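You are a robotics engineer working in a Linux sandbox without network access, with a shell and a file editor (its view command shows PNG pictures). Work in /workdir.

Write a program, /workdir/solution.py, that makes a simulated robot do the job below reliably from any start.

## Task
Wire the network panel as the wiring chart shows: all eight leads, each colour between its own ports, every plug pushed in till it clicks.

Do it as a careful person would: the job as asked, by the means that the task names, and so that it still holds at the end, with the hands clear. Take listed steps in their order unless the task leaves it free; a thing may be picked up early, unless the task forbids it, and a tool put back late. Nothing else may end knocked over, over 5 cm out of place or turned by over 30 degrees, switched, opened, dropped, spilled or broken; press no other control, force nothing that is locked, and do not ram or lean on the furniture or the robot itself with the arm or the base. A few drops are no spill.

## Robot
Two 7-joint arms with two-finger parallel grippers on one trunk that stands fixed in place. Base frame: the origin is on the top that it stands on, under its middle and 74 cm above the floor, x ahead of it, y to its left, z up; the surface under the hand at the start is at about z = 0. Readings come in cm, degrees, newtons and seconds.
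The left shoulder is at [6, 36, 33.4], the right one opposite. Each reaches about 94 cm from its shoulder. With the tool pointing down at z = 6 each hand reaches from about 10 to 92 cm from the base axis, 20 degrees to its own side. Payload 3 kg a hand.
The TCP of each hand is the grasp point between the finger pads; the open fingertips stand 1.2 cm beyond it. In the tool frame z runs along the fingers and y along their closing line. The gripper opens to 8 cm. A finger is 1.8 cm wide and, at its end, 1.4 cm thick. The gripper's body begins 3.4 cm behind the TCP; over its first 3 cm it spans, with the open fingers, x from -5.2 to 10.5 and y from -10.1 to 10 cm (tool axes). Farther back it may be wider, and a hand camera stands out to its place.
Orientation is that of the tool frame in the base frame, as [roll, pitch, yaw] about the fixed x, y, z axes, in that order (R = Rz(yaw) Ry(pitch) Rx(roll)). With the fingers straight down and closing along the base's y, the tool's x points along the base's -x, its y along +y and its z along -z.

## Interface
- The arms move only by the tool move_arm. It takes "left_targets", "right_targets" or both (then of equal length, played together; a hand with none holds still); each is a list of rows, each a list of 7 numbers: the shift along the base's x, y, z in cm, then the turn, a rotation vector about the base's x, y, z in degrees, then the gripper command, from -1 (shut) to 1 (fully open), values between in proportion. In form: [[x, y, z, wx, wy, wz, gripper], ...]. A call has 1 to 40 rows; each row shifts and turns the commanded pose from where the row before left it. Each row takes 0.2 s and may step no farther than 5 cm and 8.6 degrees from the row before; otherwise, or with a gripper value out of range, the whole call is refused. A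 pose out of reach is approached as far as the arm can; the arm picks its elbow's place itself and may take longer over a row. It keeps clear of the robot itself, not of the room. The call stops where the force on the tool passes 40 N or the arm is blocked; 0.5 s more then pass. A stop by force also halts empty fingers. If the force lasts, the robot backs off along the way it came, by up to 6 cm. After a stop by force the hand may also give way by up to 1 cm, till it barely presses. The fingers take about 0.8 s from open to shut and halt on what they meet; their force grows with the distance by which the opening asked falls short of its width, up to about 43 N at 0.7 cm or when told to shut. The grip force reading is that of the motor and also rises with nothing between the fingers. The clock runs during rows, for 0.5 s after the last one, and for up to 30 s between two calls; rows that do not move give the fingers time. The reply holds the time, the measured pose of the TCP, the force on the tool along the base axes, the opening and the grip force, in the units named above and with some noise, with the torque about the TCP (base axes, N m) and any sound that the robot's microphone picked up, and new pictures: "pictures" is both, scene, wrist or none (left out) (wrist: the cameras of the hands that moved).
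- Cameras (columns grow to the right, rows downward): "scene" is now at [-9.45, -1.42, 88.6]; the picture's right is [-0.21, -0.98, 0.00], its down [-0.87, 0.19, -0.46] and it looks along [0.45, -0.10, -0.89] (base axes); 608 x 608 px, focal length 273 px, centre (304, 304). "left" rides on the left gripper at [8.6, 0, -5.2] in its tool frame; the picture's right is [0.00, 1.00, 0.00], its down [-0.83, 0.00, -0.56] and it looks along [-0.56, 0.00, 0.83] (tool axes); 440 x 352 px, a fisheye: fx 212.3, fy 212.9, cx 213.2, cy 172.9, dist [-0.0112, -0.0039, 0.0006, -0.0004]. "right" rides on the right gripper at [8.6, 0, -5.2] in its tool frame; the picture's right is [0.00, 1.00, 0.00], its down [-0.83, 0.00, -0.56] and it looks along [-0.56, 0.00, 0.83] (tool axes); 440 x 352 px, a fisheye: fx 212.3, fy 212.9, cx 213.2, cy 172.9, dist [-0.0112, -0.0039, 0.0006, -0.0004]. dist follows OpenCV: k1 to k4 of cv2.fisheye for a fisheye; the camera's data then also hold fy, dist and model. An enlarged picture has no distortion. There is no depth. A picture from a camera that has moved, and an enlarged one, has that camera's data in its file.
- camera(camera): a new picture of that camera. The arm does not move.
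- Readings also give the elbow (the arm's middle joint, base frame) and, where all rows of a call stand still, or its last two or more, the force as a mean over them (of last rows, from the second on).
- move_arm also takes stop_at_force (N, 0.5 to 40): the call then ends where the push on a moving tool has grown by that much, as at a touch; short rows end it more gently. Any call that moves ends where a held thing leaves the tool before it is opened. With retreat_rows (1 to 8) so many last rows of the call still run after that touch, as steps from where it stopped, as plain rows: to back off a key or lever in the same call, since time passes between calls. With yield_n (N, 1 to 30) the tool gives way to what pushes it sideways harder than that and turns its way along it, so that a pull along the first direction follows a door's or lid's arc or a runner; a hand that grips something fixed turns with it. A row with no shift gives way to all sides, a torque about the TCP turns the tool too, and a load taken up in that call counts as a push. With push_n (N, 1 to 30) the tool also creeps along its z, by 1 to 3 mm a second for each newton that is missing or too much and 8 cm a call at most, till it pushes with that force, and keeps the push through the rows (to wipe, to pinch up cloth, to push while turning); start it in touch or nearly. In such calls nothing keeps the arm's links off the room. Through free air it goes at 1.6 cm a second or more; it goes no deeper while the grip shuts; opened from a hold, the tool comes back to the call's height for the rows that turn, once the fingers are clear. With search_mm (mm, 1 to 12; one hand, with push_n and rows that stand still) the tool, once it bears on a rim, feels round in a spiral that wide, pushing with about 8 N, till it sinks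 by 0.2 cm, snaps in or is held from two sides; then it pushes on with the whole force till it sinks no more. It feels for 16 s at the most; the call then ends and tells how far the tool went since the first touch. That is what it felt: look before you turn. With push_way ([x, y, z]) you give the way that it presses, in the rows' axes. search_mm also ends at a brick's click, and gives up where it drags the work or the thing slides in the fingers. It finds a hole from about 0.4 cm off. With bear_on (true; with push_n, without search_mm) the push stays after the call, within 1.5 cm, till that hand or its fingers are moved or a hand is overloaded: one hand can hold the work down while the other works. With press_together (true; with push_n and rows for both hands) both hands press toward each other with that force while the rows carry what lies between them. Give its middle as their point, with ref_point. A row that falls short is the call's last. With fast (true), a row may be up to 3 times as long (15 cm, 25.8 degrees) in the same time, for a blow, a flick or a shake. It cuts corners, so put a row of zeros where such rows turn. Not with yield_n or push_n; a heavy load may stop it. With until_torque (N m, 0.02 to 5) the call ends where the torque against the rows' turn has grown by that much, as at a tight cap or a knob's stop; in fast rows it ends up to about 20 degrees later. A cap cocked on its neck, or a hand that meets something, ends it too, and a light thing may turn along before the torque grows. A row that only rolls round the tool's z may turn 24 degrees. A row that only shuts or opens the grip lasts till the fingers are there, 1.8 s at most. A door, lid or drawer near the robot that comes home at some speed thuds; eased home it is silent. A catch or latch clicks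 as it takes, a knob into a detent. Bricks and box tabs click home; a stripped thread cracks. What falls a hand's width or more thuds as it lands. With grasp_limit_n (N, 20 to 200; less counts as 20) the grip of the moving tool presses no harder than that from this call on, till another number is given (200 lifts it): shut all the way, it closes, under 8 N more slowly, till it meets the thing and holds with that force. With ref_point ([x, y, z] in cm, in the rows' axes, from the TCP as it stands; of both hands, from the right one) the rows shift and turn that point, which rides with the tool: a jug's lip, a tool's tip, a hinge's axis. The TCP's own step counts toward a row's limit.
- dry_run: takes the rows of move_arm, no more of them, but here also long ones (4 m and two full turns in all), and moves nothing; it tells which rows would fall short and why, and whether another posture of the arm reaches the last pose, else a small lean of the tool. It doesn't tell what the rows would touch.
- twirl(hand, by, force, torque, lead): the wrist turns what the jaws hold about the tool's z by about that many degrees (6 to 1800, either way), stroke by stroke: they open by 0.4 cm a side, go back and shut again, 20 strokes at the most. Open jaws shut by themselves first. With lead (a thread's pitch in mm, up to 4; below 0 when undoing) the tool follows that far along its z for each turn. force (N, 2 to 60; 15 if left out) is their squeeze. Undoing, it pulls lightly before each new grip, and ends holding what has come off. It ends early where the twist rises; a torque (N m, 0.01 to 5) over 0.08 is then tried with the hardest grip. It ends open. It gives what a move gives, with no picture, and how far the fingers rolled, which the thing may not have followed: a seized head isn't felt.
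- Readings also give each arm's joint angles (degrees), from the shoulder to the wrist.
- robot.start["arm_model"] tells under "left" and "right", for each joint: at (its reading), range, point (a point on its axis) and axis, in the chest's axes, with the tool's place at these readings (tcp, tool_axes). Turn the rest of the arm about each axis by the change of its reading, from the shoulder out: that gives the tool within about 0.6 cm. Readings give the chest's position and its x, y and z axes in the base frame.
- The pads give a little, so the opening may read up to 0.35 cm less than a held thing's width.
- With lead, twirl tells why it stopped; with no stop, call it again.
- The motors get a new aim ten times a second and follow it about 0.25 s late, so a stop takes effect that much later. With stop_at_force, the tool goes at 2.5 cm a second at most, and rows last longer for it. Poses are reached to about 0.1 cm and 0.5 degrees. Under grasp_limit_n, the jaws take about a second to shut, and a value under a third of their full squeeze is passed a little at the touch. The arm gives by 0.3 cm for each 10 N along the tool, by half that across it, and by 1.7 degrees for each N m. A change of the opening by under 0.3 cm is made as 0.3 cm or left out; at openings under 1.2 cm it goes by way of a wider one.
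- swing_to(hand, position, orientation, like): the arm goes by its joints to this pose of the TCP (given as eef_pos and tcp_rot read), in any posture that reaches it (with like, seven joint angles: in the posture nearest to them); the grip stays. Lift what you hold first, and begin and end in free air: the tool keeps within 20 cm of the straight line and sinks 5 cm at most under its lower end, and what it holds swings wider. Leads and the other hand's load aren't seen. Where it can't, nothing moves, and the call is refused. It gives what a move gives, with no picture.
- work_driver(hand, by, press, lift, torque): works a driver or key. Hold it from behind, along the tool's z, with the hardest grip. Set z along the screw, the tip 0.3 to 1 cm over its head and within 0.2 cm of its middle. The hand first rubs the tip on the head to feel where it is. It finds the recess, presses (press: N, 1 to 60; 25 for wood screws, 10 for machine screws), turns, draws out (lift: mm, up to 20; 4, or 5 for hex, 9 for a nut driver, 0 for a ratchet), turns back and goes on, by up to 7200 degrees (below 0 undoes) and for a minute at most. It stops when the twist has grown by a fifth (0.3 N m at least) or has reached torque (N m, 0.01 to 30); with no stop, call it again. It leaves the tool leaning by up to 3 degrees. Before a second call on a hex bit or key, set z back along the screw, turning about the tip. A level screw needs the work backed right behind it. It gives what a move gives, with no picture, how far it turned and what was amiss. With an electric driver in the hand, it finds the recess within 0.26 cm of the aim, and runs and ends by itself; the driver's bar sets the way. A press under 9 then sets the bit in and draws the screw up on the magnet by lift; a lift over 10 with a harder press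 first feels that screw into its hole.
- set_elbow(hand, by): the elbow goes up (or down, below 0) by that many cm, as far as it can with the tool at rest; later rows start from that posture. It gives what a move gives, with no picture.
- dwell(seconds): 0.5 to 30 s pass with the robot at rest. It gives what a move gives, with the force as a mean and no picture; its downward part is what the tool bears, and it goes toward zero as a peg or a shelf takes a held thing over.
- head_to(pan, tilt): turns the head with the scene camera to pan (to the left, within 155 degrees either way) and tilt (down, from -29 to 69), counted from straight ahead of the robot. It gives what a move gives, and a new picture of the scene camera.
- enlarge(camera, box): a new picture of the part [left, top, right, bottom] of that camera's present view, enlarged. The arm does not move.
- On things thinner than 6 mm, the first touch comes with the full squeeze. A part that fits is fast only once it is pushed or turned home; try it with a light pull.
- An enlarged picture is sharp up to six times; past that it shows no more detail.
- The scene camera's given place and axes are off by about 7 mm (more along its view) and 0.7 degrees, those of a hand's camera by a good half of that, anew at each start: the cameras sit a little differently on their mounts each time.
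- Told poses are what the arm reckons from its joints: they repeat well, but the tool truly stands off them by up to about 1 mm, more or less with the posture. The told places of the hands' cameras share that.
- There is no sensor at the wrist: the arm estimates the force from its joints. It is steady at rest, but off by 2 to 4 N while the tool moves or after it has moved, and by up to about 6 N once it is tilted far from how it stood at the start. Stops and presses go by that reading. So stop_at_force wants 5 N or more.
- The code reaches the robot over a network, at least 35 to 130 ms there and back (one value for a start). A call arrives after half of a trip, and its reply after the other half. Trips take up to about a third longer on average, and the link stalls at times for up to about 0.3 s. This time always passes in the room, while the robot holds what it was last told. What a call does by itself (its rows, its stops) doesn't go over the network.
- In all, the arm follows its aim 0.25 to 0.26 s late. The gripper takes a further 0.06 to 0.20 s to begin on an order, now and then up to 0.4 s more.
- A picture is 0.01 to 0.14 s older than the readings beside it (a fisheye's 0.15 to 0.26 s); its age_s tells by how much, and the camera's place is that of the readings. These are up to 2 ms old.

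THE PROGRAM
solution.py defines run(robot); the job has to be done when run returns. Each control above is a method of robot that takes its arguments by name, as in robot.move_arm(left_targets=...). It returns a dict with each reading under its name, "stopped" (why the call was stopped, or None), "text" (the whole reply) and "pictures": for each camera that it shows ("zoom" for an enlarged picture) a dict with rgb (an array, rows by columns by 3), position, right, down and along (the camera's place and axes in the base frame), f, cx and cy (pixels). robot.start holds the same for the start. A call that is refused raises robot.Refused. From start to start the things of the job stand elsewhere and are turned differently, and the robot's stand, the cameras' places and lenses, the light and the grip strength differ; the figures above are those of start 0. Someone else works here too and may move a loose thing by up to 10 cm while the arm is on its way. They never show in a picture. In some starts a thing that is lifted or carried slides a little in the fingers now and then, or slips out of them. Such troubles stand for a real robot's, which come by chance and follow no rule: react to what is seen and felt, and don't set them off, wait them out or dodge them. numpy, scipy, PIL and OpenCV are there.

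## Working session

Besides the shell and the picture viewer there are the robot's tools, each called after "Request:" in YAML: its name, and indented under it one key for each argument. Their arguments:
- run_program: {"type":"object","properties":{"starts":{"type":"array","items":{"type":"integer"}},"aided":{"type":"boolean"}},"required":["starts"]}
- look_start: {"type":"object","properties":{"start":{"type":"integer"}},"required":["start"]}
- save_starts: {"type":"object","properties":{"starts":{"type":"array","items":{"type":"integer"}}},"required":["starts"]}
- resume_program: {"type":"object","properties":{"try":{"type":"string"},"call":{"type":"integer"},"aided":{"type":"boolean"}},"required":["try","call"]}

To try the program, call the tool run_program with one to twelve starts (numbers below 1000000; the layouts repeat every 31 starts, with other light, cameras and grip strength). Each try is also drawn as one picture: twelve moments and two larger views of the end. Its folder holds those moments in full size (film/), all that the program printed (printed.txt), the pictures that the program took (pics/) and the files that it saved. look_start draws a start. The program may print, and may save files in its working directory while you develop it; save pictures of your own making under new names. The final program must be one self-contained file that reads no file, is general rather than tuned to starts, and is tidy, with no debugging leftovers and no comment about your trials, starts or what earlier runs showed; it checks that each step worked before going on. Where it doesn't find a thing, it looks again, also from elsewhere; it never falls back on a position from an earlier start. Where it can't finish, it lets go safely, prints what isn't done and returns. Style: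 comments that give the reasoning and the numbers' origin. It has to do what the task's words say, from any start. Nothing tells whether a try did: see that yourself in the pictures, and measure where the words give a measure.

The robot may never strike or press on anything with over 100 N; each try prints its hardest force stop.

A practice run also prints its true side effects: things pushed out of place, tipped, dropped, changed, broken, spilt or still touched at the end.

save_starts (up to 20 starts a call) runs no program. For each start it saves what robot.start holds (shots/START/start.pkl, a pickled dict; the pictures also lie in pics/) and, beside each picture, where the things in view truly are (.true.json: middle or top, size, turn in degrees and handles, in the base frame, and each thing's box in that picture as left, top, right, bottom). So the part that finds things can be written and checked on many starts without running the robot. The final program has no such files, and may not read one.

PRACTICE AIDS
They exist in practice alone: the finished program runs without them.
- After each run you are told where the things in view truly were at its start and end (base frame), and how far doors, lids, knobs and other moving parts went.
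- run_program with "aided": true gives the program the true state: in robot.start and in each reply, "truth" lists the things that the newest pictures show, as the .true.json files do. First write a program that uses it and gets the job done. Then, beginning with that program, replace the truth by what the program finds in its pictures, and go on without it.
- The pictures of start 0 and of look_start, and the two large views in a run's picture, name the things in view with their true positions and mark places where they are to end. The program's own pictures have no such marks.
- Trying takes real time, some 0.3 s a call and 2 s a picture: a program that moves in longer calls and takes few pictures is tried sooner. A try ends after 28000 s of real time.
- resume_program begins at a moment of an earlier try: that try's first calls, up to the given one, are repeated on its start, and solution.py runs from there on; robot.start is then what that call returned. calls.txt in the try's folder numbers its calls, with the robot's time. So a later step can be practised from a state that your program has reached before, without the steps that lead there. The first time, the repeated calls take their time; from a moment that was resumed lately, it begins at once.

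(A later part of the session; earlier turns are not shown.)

```bash
cd /workdir && cat src/a_base.py src/b_panel.py
```

```text
"""Wire the network panel."""
import cv2
import numpy as np
from scipy.optimize import least_squares
from scipy.spatial.transform import Rotation

HANDS = ("left", "right")
SIDE = {"left": 1, "right": -1}
OTHER = {"left": "right", "right": "left"}
UP = np.array([0.0, 0.0, 1.0])

# The panel, in its own frame: origin at the router's POWER port, u toward the
# rear, v to the left. All lengths in this file are in cm.
TOP = 3.4  # height of the devices' tops, which the ports are flush with
PORTS = {
    "MODEM LAN": (11.2, 16.5, "lan"), "MODEM POWER": (11.2, 12.7, "power"),
    "SUPPLY A": (11.2, 5.4, "power"), "SUPPLY B": (11.2, 1.8, "power"),
    "SUPPLY C": (11.2, -1.8, "power"), "SUPPLY D": (11.2, -5.4, "power"),
    "DOORBELL POWER": (11.2, -12.7, "power"), "DOORBELL LAN": (11.2, -16.5, "lan"),
    "THERMOSTAT USB": (0, 14.8, "usb"), "ROUTER USB": (0, 6.8, "usb"),
    "ROUTER WAN": (0, 3.4, "lan"), "ROUTER POWER": (0, 0, "power"),
    "ROUTER LAN 1": (0, -3.4, "lan"), "ROUTER LAN 2": (0, -6.8, "lan"),
    "LOCK HUB POWER": (0, -12.9, "power"), "LOCK HUB LAN": (0, -16.7, "lan"),
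}
# The devices' tops: u from, u to, v from, v to, brightness (1 is white).
DEVICES = [(6.0, 14.1, 10.3, 18.9, 0.15), (6.0, 14.1, -7.9, 7.9, 0.5), (6.0, 14.1, -18.9, -10.3, 1.0),
           (-5.0, 3.0, 10.7, 18.9, 1.0), (-5.0, 3.0, -8.9, 8.9, 0.15), (-5.0, 3.0, -18.9, -10.7, 0.25)]


# ---------------------------------------------------------------- geometry

def turn(vector):
    """The rotation matrix of a rotation vector in degrees."""
    return cv2.Rodrigues(np.radians(np.asarray(vector, float)))[0]


def turn_between(a, b):
    """The rotation vector in degrees, about the base's axes, that takes frame a to frame b."""
    return np.degrees(Rotation.from_matrix(b @ a.T).as_rotvec())


def about_z(degrees):
    return turn([0, 0, degrees])


def unit(v):
    return v / np.linalg.norm(v)


def wrap(degrees, period=360):
    return (degrees + period / 2) % period - period / 2


def heading_of(v):
    return np.degrees(np.arctan2(v[1], v[0]))


def tool_frame(heading, lean=0.0):
    """Fingers down, the camera on the side of `heading`, the wrist leaning that way by `lean`."""
    return about_z(heading) @ turn([0, lean, 0]) @ np.diag([1.0, -1.0, -1.0])


def camera_side(pose):
    """The level direction in which a hand's camera stands out."""
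    return unit(np.cross(UP, pose.R[:, 1]))


def bearing(hand, point):
    """The heading from a hand's shoulder to a point."""
    return heading_of(point - [6, 36 * SIDE[hand], 0])


def wrist_turn(hand, pose):
    """How far a hand's camera is turned outward from its arm; the last joint allows -29 to 299 degrees."""
    return wrap(SIDE[hand] * (heading_of(camera_side(pose)) - bearing(hand, pose.p)) - 135) + 135


class Pose:
    """A rigid frame: origin p, axes in the columns of R."""

    def __init__(self, p, R):
        self.p, self.R = np.array(p, float), np.array(R, float)

    def __matmul__(self, other):
        return Pose(self.p + self.R @ other.p, self.R @ other.R)

    def inverse(self):
        return Pose(-self.R.T @ self.p, self.R.T)

    def outward(self, points):
        return np.asarray(points, float) @ self.R.T + self.p

    def inward(self, points):
        return (np.asarray(points, float) - self.p) @ self.R

    def shifted(self, by):
        return Pose(self.p + by, self.R)

    def nudged(self, x):
        """Shifted by x[:3] and turned by x[3:] (degrees), both in its own axes."""
        return self @ Pose(x[:3], turn(x[3:6]))


class View:
    """An undistorted picture and the camera that took it."""

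    def __init__(self, picture, gains=1.0):
        self.rgb = np.uint8(np.minimum(picture["rgb"] * gains + 0.5, 255))
        self.f, self.centre = picture["f"], np.array([picture["cx"], picture["cy"]], float)
        self.camera = self.told = camera_of(picture)

    def project(self, points):
        q = self.camera.inward(points)
        return self.centre + self.f * q[..., :2] / np.maximum(q[..., 2:], 1e-3)

    def ray(self, pixel):
        return unit(self.camera.R @ np.append((pixel - self.centre) / self.f, 1.0))

    def holds(self, pixels, margin=0):
        return ((pixels >= margin) & (pixels <= np.array(self.rgb.shape[1::-1]) - 1 - margin)).all(-1)

    def sample(self, image, points):
        uv = self.project(points).astype(np.float32)
        return cv2.remap(image, uv[..., 0], uv[..., 1], cv2.INTER_LINEAR, borderMode=cv2.BORDER_CONSTANT)


def camera_of(picture):
    axes = np.column_stack([picture["right"], picture["down"], picture["along"]])
    return Pose(picture["position"], Rotation.from_matrix(axes).as_matrix())


def level_grid(frame, u_range, v_range, per_cm):
    """Points on a frame's u-v plane, laid out as the pixels of a picture (rows: u, columns: v)."""
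    u, v = (np.arange(round(a * per_cm), round(b * per_cm) + 1) / per_cm for a, b in (u_range, v_range))
    u, v = np.meshgrid(u, v, indexing="ij")
    return frame.outward(np.dstack([u, v, 0 * u]))


# ---------------------------------------------------------------- the robot

def eased(rows):
    """The rows with each shift spread over a second: a hanging lead's period, so that it is not set swinging."""
    out = np.pad(np.array(rows), ((2, 2), (0, 0)))
    out[:, :3] = np.column_stack([np.convolve(shifts, np.ones(5) / 5) for shifts in np.array(rows).T[:3]])
    out[:, 6] = rows[0][6]
    return out.tolist()


class Rig:
    """The robot, with absolute poses and calibrated hand cameras."""

    def __init__(self, robot):
        self.robot, self.reply = robot, robot.start
        pictures = robot.start["pictures"]
        self.lens = {name: pictures[name] for name in HANDS + ("scene",)}
        self.mount = {h: self.pose(h).inverse() @ camera_of(pictures[h]) for h in HANDS}
        self.camera_error = {name: np.zeros(6) for name in self.lens}
        self.gains = {name: np.ones(3) for name in self.lens}  # of red, green and blue, to undo the colour cast
        self.opening = {h: 8 for h in HANDS}  # as last commanded
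        self.aim = {h: self.pose(h) for h in HANDS}  # likewise: rows count from there, not from the reading
        self.sounds = []

    def pose(self, hand):
        angles = self.reply[hand + "_tcp_rot"]
        return Pose(self.reply[hand + "_eef_pos"], Rotation.from_euler("xyz", angles, degrees=True).as_matrix())

    def width(self, hand):
        return self.reply[hand + "_opening"]

    def call(self, control, **arguments):
        reply = getattr(self.robot, control)(**arguments)
        self.reply = {**self.reply, **reply}
        self.sounds += [line for line in reply["text"].splitlines() if line.startswith("heard")]
        return reply

    def rows(self, paths, step=4.5, turn_step=8.0):
        """Rows of move_arm that lead the hands through their lists of poses, in step with each other."""
        rows = {h: [] for h in paths}
        at = dict(self.aim)
        for goals in zip(*paths.values()):
            legs = {h: np.append(g.p - at[h].p, turn_between(at[h].R, g.R)) for h, g in zip(paths, goals)}
            count = 1 + int(max(max(np.linalg.norm(d[:3]) / step, np.linalg.norm(d[3:]) / turn_step)
                                for d in legs.values()))
            for h, goal in zip(paths, goals):
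                rows[h] += [[*map(float, legs[h] / count), self.opening[h] / 4 - 1]] * count
                at[h] = goal
        return rows

    def still(self, hand, count):
        return [[0.0] * 6 + [self.opening[hand] / 4 - 1]] * count

    def move(self, paths, step=4.5, gently=False, **options):
        """Plays the paths; tells whether the hands arrived."""
        rows = {h: (eased(r) if gently else r) + self.still(h, 1) for h, r in self.rows(paths, step).items()}
        for first in range(0, len(next(iter(rows.values()))), 40):
            reply = self.call("move_arm", **{h + "_targets": r[first:first + 40] for h, r in rows.items()}, **options)
            if reply["stopped"] or "out of reach" in reply["text"]:
                self.aim.update({h: self.pose(h) for h in paths})
                return False
        for hand, (*_, goal) in paths.items():
            # A press or a stop leaves the commanded pose up to 1 cm off the measured one, which shows
            # in the next move's miss. A small miss is mostly friction, and is only partly believed.
            now, share = self.pose(hand), 0.3 if self.is_at(hand, goal, 0.25, 1.2) else 1
            self.aim[hand] = Pose(goal.p + share * (now.p - goal.p), turn(share * turn_between(goal.R, now.R)) @ goal.R)
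        return all(self.is_at(h, path[-1], 1.6, 6) for h, path in paths.items())

    def is_at(self, hand, goal, cm=1.2, degrees=4):
        now = self.pose(hand)
        return np.linalg.norm(now.p - goal.p) < cm and np.linalg.norm(turn_between(now.R, goal.R)) < degrees

    def reaches(self, paths):
        rows = self.rows(paths, step=400, turn_step=179)
        return "short" not in self.robot.dry_run(**{h + "_targets": r for h, r in rows.items()})["text"]

    def is_contorted(self, hand):
        """The arm picks its own posture, and with use winds up its shoulder or flips its wrist."""
        _, _, shoulder, _, forearm, wrist, _ = self.reply[hand + "_joint angles"]
        return abs(shoulder) > 50 or abs(forearm) > 90 or wrist < 10

    def swing(self, hand, pose):
        """Goes by the joints to a pose, in the plain posture: the elbow up, between shoulder and hand."""
        like = [-SIDE[hand] * bearing(hand, pose.p), 0, 0, 120, 0, 60, np.clip(wrist_turn(hand, pose) - 180, -205, 115)]
        angles = Rotation.from_matrix(pose.R).as_euler("xyz", degrees=True)
        try:
            self.call("swing_to", hand=hand, position=pose.p.tolist(), orientation=angles.tolist(), like=[*map(float, like)])
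        except self.robot.Refused:
            return
        self.aim[hand] = self.pose(hand)

    def grip(self, hand, opening):
        self.opening[hand] = min(opening, 8)
        self.call("move_arm", **{hand + "_targets": self.still(hand, 3)})
        return self.width(hand)

    def press(self, hand, way, force, rows, **options):
        self.call("move_arm", **{hand + "_targets": self.still(hand, rows)},
                  push_n=force, push_way=[float(c) for c in way], **options)
        self.aim[hand] = self.pose(hand)

    def look(self, name, point, radius):
        """An enlarged picture of the ball of that radius around a point."""
        lens = self.lens[name]
        camera = camera_of(lens) if name == "scene" else self.pose(name) @ self.mount[name]
        q = camera.nudged(self.camera_error[name]).inward(point)
        if name == "scene":
            offset, half = q[:2] / q[2], radius / q[2]
        else:  # a fisheye's picture is proportional to the angle off its axis
            off_axis = max(np.hypot(q[0], q[1]), 1e-6)
            offset = q[:2] / off_axis * np.arctan2(off_axis, q[2])
            half = np.arctan(radius / np.linalg.norm(q))
        size = np.array(lens["rgb"].shape[1::-1])
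        half = min(half * lens["f"], size.min() / 2)
        middle = np.clip([lens["cx"], lens["cy"]] + offset * lens["f"], half, size - half)
        box = [int(round(c)) for c in (*(middle - half), *(middle + half))]
        view = View(self.call("enlarge", camera=name, box=box)["pictures"]["zoom"], self.gains[name])
        view.camera = view.told.nudged(self.camera_error[name])
        return view

    def heard(self, sound):
        """How often the microphone has picked up that sound."""
        return sum(line.count(sound) for line in self.sounds)

    def aimed_at(self, hand, point, distance, R):
        """The hand's pose, turned as R, that has the point on its camera's axis."""
        return Pose(point - R @ self.mount[hand].outward([0, 0, distance]), R)


# ---------------------------------------------------------------- finding the panel

PORT_PX = 25  # pixels to the cm at which ports are matched


def find_panel(view):
    """The panel's frame, good to about a centimetre, by the pattern of its light and dark devices."""
    per_cm, middle = 3, np.array([4.5, 0, 0])
    grid = level_grid(Pose([0, 0, TOP], np.eye(3)), (0, 75), (-60, 60), per_cm)
    rgb = view.sample(view.rgb, grid).astype(np.float32)
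    # Two channels: log brightness, and redness, which sets the wooden table apart.
    seen = np.dstack([np.log(rgb.mean(2) + 20), 5 * (rgb[..., 0] - rgb[..., 2]) / (rgb.sum(2) + 30)])
    best_score, best = 0.5, None
    for yaw in range(-30, 31):
        u, v, _ = level_grid(Pose(middle, about_z(-yaw)), (-16, 16), (-24, 24), per_cm).transpose(2, 0, 1)
        pattern = np.full(u.shape + (2,), (np.log(112), 1.0), np.float32)
        for u0, u1, v0, v1, brightness in [(-6.5, 14.3, -19.4, 19.4, 0.65)] + DEVICES:
            pattern[(u > u0) & (u < u1) & (v > v0) & (v < v1)] = (np.log(230 * brightness + 20), 0)
        _, score, _, (column, row) = cv2.minMaxLoc(cv2.matchTemplate(seen, pattern, cv2.TM_CCOEFF_NORMED))
        if score > best_score:
            centre = grid[row + 16 * per_cm, column + 24 * per_cm]
            best_score, best = score, Pose(centre - about_z(yaw) @ middle, about_z(yaw))
    return best


def colour_gains(views, panel):
    """Gains for red, green and blue that make the supply's top, which is grey, look grey."""
    grid = level_grid(panel, (7, 13), (-7, 7), 3)
    pixels = np.vstack([view.sample(view.rgb, grid)[view.holds(view.project(grid), 2)] for view in views])
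    if len(pixels) == 0:
        return np.ones(3)
    shares = np.median((pixels + 1.0) / (pixels + 1.0).mean(1, keepdims=True), axis=0)
    return 1 / shares


def port_frame(panel, name):
    return panel @ Pose([*PORTS[name][:2], 0], np.eye(3))


def port_pattern(kind):
    """A port's two bright outlines, and a mask of the dark frame that they bound."""
    u, v, _ = level_grid(Pose(np.zeros(3), np.eye(3)), (-1.2, 1.2), (-1.2, 1.2), PORT_PX).transpose(2, 0, 1)

    def box(along_u, along_v):
        return np.maximum(abs(u) - along_u / 2, abs(v) - along_v / 2)
    outer = box(1.8, 2.1)
    inner = {"lan": box(1.05, 1.4), "usb": box(0.68, 1.45), "power": np.hypot(u, v) - 0.38}[kind]
    lines = np.exp(-(outer / 0.07) ** 2) + np.exp(-(inner / 0.07) ** 2)
    return lines.astype(np.float32), ((outer < 0.06) & (inner > -0.06)).astype(np.float32)


def port_scores(view, panel, name, reach):
    """How well a port's pattern fits at each shift within `reach` of where the panel's frame puts it."""
    frame, span = port_frame(panel, name), (-1.2 - reach, 1.2 + reach)
    if not view.holds(view.project(level_grid(frame, (-1, 1), (-1, 1), 1))).all():
        return None
    patch = view.sample(cv2.cvtColor(view.rgb, cv2.COLOR_RGB2GRAY), level_grid(frame, span, span, PORT_PX))
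    lines, mask = port_pattern(PORTS[name][2])
    scores = cv2.matchTemplate(patch.astype(np.float32), lines, cv2.TM_CCOEFF_NORMED, mask=mask)
    return np.where(abs(scores) <= 1, scores, 0)


def find_port(view, panel, name, reach):
    """The pixel of a port's middle, or None."""
    scores = port_scores(view, panel, name, reach)
    if scores is None:
        return None
    _, best, _, (j, i) = cv2.minMaxLoc(scores)
    if best < 0.55 or not (0 < i < len(scores) - 1 and 0 < j < len(scores) - 1):
        return None

    def summit(a, b, c):
        return 0.5 * (a - c) / (a - 2 * b + c - 1e-9)
    peak = np.array([i + summit(*scores[i - 1:i + 2, j]), j + summit(*scores[i, j - 1:j + 2])])
    return view.project(port_frame(panel, name).outward([*(peak - (len(scores) - 1) / 2) / PORT_PX, 0]))


def recentre(views, panel):
    """Shifts the panel's frame to where all its ports fit at once; the scene camera is off by up to 3 cm."""
    maps = [port_scores(view, panel, name, 4.4) for view in views for name in PORTS]
    slack = np.ones((PORT_PX, PORT_PX))  # the hand camera is not yet calibrated either
    votes = [cv2.dilate(np.maximum(m - 0.4, 0), slack) for m in maps if m is not None]
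    if not votes:
        return panel
    total = cv2.GaussianBlur(sum(votes), (0, 0), PORT_PX / 4)
    j, i = cv2.minMaxLoc(total)[3]
    return panel @ Pose([*(np.array([i, j]) - (len(total) - 1) / 2) / PORT_PX, 0], np.eye(3))


def adjust(views, panel):
    """The camera's error on its mount and the panel's frame that explain the ports in all views.

    Returns them with the number of ports that agree to 0.1 cm. The priors are the
    stated errors of the mount (0.4 cm, 0.4 degrees) against 0.03 cm for a sighting."""
    x, panel = np.zeros(10), recentre(views, panel)

    def apply(x):
        for view in views:
            view.camera = view.told.nudged(x[:6])
        return panel.nudged([*x[6:9], 0, 0, x[9]])

    def misses(x):
        frame = apply(x)
        out = []
        for view, name, pixel in sightings:
            point = port_frame(frame, name).p
            out += list((view.project(point) - pixel) / view.f * np.linalg.norm(point - view.camera.p))
        return np.concatenate([out, x[:6] * 0.03 / 0.4, [x[8] * 0.3], x[[6, 7, 9]] * 0.003])

    for reach in (1.6, 0.8, 0.4):
        frame = apply(x)
        sightings = [(view, name, find_port(view, frame, name, reach)) for view in views for name in PORTS]
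        sightings = [s for s in sightings if s[2] is not None]
        x = least_squares(misses, x, loss="cauchy", f_scale=reach / 4).x
    agreeing = int((np.hypot(*misses(x)[:2 * len(sightings)].reshape(-1, 2).T) < 0.1).sum())
    return x[:6], apply(x), agreeing


def emptiness(view, panel, bare_view, bare_panel, name):
    """How much a port looks as it did on the bare panel: 1.0 if empty, or 0.65 with a cord across; mostly under 0.25 if filled."""
    def patch(view, panel, half):
        grey = cv2.GaussianBlur(cv2.cvtColor(view.rgb, cv2.COLOR_RGB2GRAY), (0, 0), 0.8)
        return view.sample(grey, level_grid(port_frame(panel, name), (-half, half), (-half, half), 12))
    return cv2.matchTemplate(patch(view, panel, 1.0), patch(bare_view, bare_panel, 0.7), cv2.TM_CCOEFF_NORMED).max()
```

```bash
cd /workdir && cat src/c_plug.py
```

```text
# ---------------------------------------------------------------- seeing plugs

# A plug's frame: origin in the middle of the body's front face, z toward the tip,
# y between the faces that are gripped. Sizes: the body's (x, y), then the metal tip's (x, y, length).
BODY_LENGTH, BOOT_LENGTH = 2.6, 0.9
PLUGS = {"lan": ((1.3, 1.5), (0.8, 1.17, 1.3)),
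         "lan across": ((1.5, 1.3), (1.17, 0.8, 1.3)),  # the same plug, held by its broad faces
         "usb": ((1.0, 1.6), (0.45, 1.2, 0.9)),
         "power": ((1.2, 1.2), (0.55, 0.55, 0.95))}
KIND = {"white": "usb", "yellow": "lan", "green": "lan", "blue": "lan", "black": "power"}


def plug_parts(kind):
    """The corners of three convex solids: body, boot and tip."""
    def ring(x, y, z, radius):  # a rectangle with rounded corners; a circle where they meet
        a = np.radians(np.arange(7.5, 360, 15))
        c, s = np.cos(a), np.sin(a)
        return np.column_stack([np.sign(c) * (x / 2 - radius) + radius * c,
                                np.sign(s) * (y / 2 - radius) + radius * s, 0 * a + z])

    def section(x, y, z, inset, radius):
        x, y = x - 2 * inset, y - 2 * inset
        return ring(x, y, z, x / 2 if kind == "power" else max(radius - inset, 0.005))
    (x, y), (tip_x, tip_y, tip_z) = PLUGS[kind]
    fillet = [(0, 0.1), (0.03, 0.03), (0.1, 0)]
    body = [section(x, y, z, inset, 0.1) for d, inset in fillet for z in (-d, d - BODY_LENGTH)]
    boot = [ring(0.75, 0.75, -BODY_LENGTH, 0.375), ring(0.5, 0.5, -BODY_LENGTH - BOOT_LENGTH, 0.25)]
    tip = [section(tip_x, tip_y, z, inset, 0) for z, inset in ((0, 0), (tip_z - 0.2, 0), (tip_z, 0.08))]
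    return [np.vstack(part) for part in (body, boot, tip)]


PARTS = {kind: plug_parts(kind) for kind in PLUGS}


def likeness(rgb, colour):
    """From 0 to 1, how much each pixel looks like a lead of that colour rather than the wooden table."""
    r, g, b = cv2.GaussianBlur(rgb.astype(np.float32), (0, 0), 0.8).transpose(2, 0, 1)
    total = r + g + b + 25
    level = total / np.percentile(total, 65)  # the cameras set their exposure anew for each picture

    def ramp(value, low, high):
        return np.clip((value - low) / (high - low), 0, 1)
    if colour == "yellow":
        return ramp((np.minimum(r, g) - b) / total, 0.16, 0.26)
    if colour == "green":
        return ramp((g - np.maximum(r, b)) / total, 0.03, 0.18)
    if colour == "blue":
        return ramp((b - np.maximum(r, g)) / total, 0.05, 0.22)
    if colour == "white":
        return ramp((np.maximum(r, g) - b) / total, 0.17, 0.08) * ramp((b - r) / total, 0.2, 0.1) * ramp(level, 0.6, 0.9)
    # Black plastic shines, so it is told by its lack of colour: wood stays red in the shade.
    redness = (r - b) / (total + 30)
    wood = np.clip(np.percentile(redness, 65), 0.17, 0.3)
    return ramp(redness / wood, 0.65, 0.35) * ramp(level, 1.0, 0.7) * ramp((np.maximum(g, b) - r) / total, 0.15, 0.08)


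def hull_of(view, points):
    """The points' outline in a view: their indices in order, and their pixels."""
    pixels = view.project(points).astype(np.float32)
    order = cv2.convexHull(pixels, returnPoints=False).ravel()
    return order, pixels[order]


def is_inside(polygon, pixels, margin):
    """Which pixels lie in a convex outline (as from hull_of), or within `margin` of it."""
    along = np.roll(polygon, -1, 0) - polygon
    outward = np.column_stack([along[:, 1], -along[:, 0]]) / (np.linalg.norm(along, axis=1)[:, None] + 1e-9)
    return (((pixels[:, None] - polygon) * outward).sum(2) < margin).all(1)


def outline(view, kind, plug):
    """Points on a plug's silhouette (in its frame), their outward normals in the view, and which are the tip's."""
    hulls = [hull_of(view, plug.outward(part)) for part in PARTS[kind]]
    per_cm = view.f / np.linalg.norm(plug.p - view.camera.p)
    points, normals, on_tip = [], [], []
    for index, (part, (order, polygon)) in enumerate(zip(PARTS[kind], hulls)):
        along = np.roll(polygon, -1, 0) - polygon
        lengths = np.linalg.norm(along, axis=1) + 1e-9
        ends = np.cumsum(lengths)
        at = np.arange(0, ends[-1], 0.1 * per_cm)
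        edge = np.searchsorted(ends, at)
        share = (1 - (ends[edge] - at) / lengths[edge])[:, None]
        corners = part[order]
        p = corners[edge] * (1 - share) + np.roll(corners, -1, 0)[edge] * share
        # Body and boot have one colour, and the body hides the tip's root.
        keep = ~is_inside(hulls[1 if index == 0 else 0][1], view.project(plug.outward(p)), 0.08 * per_cm)
        if index == 1:
            keep &= p[:, 2] > 0.05 - BODY_LENGTH - BOOT_LENGTH  # the cord goes on from there
        points.append(p[keep])
        normals.append((np.column_stack([along[:, 1], -along[:, 0]]) / lengths[:, None])[edge][keep])
        on_tip.append(np.full(keep.sum(), index == 2))
    return np.vstack(points), np.vstack(normals), np.concatenate(on_tip)


class Sight:
    """A view, prepared for fitting a plug of one colour."""

    def __init__(self, view, colour, kind):
        self.view, self.kind = view, kind
        self.like = likeness(view.rgb, colour)
        # The square root evens out the contrast between dark and bright parts.
        self.tone = np.sqrt(cv2.GaussianBlur(view.rgb.astype(np.float32), (0, 0), 0.8) / 255)

    def edges(self, plug, reach):
        """Seeks the plug's edge across its predicted outline, up to `reach` either way.

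        Returns the outline's points, normals, the pixels found, their weights and the pixels per cm."""
        points, normals, on_tip = outline(self.view, self.kind, plug)
        pixels = self.view.project(plug.outward(points))
        per_cm = self.view.f / np.linalg.norm(plug.p - self.view.camera.p)
        stride = max(reach * per_cm / 10, 0.35)
        steps = np.arange(-16, 17) * stride
        uv = (pixels[:, None] + normals[:, None] * steps[:, None]).astype(np.float32)
        like, tone = (cv2.remap(image, uv[..., 0], uv[..., 1], cv2.INTER_LINEAR, borderMode=cv2.BORDER_REPLICATE)
                      for image in (self.like, self.tone))

        def drop(profile, width):  # the mean of `width` samples inside less that of as many outside
            return sum(profile[:, 5 - k:28 - k] - profile[:, 5 + k:28 + k] for k in range(1, width + 1)) / width
        contrast = np.linalg.norm(drop(tone, 2), axis=2)
        # An edge counts in full where the plug's colour ends at it. The metal tip mirrors
        # its surroundings, so its edges are taken by contrast alone, and only from close by.
        leaving = np.clip(drop(like, 5), 0, 1)
        trust = np.where(on_tip[:, None], 0.3 * (reach < 0.1), leaving + 0.15 * (reach < 0.1))
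        strength = contrast * trust * np.exp(-0.5 * (np.arange(-11, 12) / 10) ** 2)
        best, row = strength[:, 1:-1].argmax(1) + 1, np.arange(len(points))
        a, b, c = (contrast[row, best + k] for k in (-1, 0, 1))
        shift = (best - 11 + np.clip(0.5 * (a - c) / np.minimum(a - 2 * b + c, -1e-6), -1, 1)) * stride
        weights = np.minimum(strength[row, best] / 0.06, 1) * self.view.holds(pixels, 3)
        return points, normals, pixels + normals * shift[:, None], weights, per_cm, on_tip


def fit_plug(sights, guess, spread, reaches=(0.4, 0.25, 0.15, 0.08, 0.05)):
    """Moves a plug's frame till its outline lies on the edges in all views.

    `spread` tells how far the guess may be off: three shifts and three turns in its own axes.
    Returns the frame, and the share of the outline of body and boot that lies on an edge."""
    x = np.zeros(6)
    for reach in reaches:
        found = [(s.view, *s.edges(guess.nudged(x), reach)) for s in sights]

        def misses(x):
            plug = guess.nudged(x)
            return np.concatenate([((view.project(plug.outward(points)) - pixels) * normals).sum(1) / per_cm
                                   for view, points, normals, pixels, _, per_cm, _ in found])
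        weights = np.concatenate([f[4] for f in found])
        scale = reach / 3
        for _ in range(3):  # Gauss-Newton steps that give less weight to stray edges
            miss = misses(x)
            slopes = np.column_stack([(misses(x + d) - miss) / 0.01 for d in 0.01 * np.eye(6)])
            w = weights / (1 + (miss / scale) ** 2) / (3 * scale) ** 2
            prior = 1 / np.square(spread)
            x = x - np.linalg.solve(slopes.T * w @ slopes + np.diag(prior), slopes.T @ (w * miss) + prior * x)
    coloured = ~np.concatenate([f[6] for f in found])
    return guess.nudged(x), float((weights * np.exp(-(misses(x) / 0.035) ** 2))[coloured].mean())


def fit_held(view, kind, guess):
    """A plug's frame in the fingers, where colour is no help, and how well its outline then lies on edges.

    The pads leave it free only to slide and tilt in their own plane. The camera looks along
    that plane, so one of the shifts shows only in the plug's size and the tilt hardly at all."""
    tone = np.sqrt(cv2.GaussianBlur(view.rgb.astype(np.float32), (0, 0), 0.9) / 255)
    slope_x, slope_y = (cv2.Sobel(tone, cv2.CV_32F, *order) / 8 for order in ((1, 0), (0, 1)))
    points, normals, _ = outline(view, kind, guess)
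    points = points * (0.98 if kind == "power" else 0.99)  # the rounded edges mirror what lies behind them

    def best_of(middle, half_sizes, pitches):
        axes = [m + np.arange(-h, h + 1e-6, pitch) for m, h, pitch in zip(middle, half_sizes, pitches)]
        shifts = np.stack(np.meshgrid(*axes), -1).reshape(-1, 3)
        placed = guess.outward(points + shifts[:, None])
        across = np.linalg.norm(view.sample(slope_x, placed) * normals[:, :1] + view.sample(slope_y, placed) * normals[:, 1:], axis=2)
        scores = (across / (across + 0.015)).mean(1)  # a faint edge counts almost as much as a strong one
        return shifts[scores.argmax()], float(scores.max())
    shift, _ = best_of((-0.2, 0, 0), (0.9, 0.15, 1.2), (0.1, 0.03, 0.04))
    shift, quality = best_of(shift, (0.12, 0.02, 0.04), (0.02, 0.01, 0.01))
    return guess.nudged([*shift, 0, 0, 0]), quality


def locate_plug(sights, middle, half_sizes):
    """The frame, but for its twist, of the plug that hangs within a box about `middle`, and how well it shows: 0 to 1."""
    axes = [np.arange(-half, half + 0.01, 0.25) for half in half_sizes]
    places = middle + np.stack(np.meshgrid(*axes, indexing="ij"), -1).reshape(len(axes[0]), -1, 3)
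    # A cord with a kink tilts its plug by up to 40 degrees.
    tilts = [about_z(a) @ turn([tilt, 0, 0]) @ about_z(-a) @ tool_frame(0)
             for tilt, pitch in ((0, 360), (18, 60), (36, 30)) for a in range(0, 360, pitch)]
    plugs = [Pose(middle, R).nudged([0, 0, BODY_LENGTH / 2, 0, 0, 0]) for R in tilts]
    totals, per_cm, half = 0, 12, 36  # the pictures are shrunk to 12 pixels a cm
    for sight in sights:
        view = sight.view
        scale = per_cm * np.linalg.norm(middle - view.camera.p) / view.f
        like = cv2.resize(sight.like, None, fx=scale, fy=scale, interpolation=cv2.INTER_AREA)
        pixels = np.float32((view.project(places) + 0.5) * scale - 0.5)
        scores = []
        for plug in plugs:  # all kinds are about as thick as the round one
            outlines = [(hull_of(view, plug.outward(part))[1] - view.project(middle)) * scale for part in PARTS["power"][:2]]
            body, boot = (cv2.fillConvexPoly(np.zeros((2 * half + 1,) * 2, np.float32), np.int32(o + half + 0.5), 1)
                          for o in outlines)
            inside = np.maximum(body, boot)
            around = (cv2.dilate(body, np.ones((15, 15))) - cv2.dilate(body, np.ones((5, 5)))) * (1 - inside)
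            match = cv2.filter2D(like, -1, inside / inside.sum() - around / around.sum(), borderType=cv2.BORDER_CONSTANT)
            scores.append(cv2.remap(np.maximum(match, 0), pixels[..., 0], pixels[..., 1], cv2.INTER_LINEAR))
        totals = totals + np.array(scores)
    tilt, *place = np.unravel_index(totals.argmax(), totals.shape)
    return plugs[tilt].shifted(places[tuple(place)] - middle), float(totals.max()) / len(sights)


def trace_cord(sights, plug):
    """Points along the first 9 cm of the cord, from a plug's boot on."""
    ridges = []
    for sight in sights:
        per_cm = sight.view.f / np.linalg.norm(plug.p - sight.view.camera.p)
        narrow, wide = (cv2.GaussianBlur(sight.like, (0, 0), cm * per_cm) for cm in (0.1, 0.5))
        ridges.append(narrow - wide)
    bends = np.array([(a, b, 0) for a in range(-24, 25, 6) for b in range(-24, 25, 6)])  # degrees in a step
    turns = np.array([turn(bend) for bend in bends])
    at, points = plug.nudged([0, 0, -BODY_LENGTH - BOOT_LENGTH, 0, 0, 0]), []
    for _ in range(15):
        ahead = at.outward(-turns[:, None, :, 2] * np.array([0.3, 0.6, 0.9, 1.2])[:, None])
        scores = np.mean([sight.view.sample(ridge, ahead) for sight, ridge in zip(sights, ridges)], axis=(0, 2))
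        best = np.argmax(scores - 1e-4 * (bends ** 2).sum(1))
        at = Pose(ahead[best, 1], at.R @ turns[best])
        points.append(at.p)
    return np.array(points)
```

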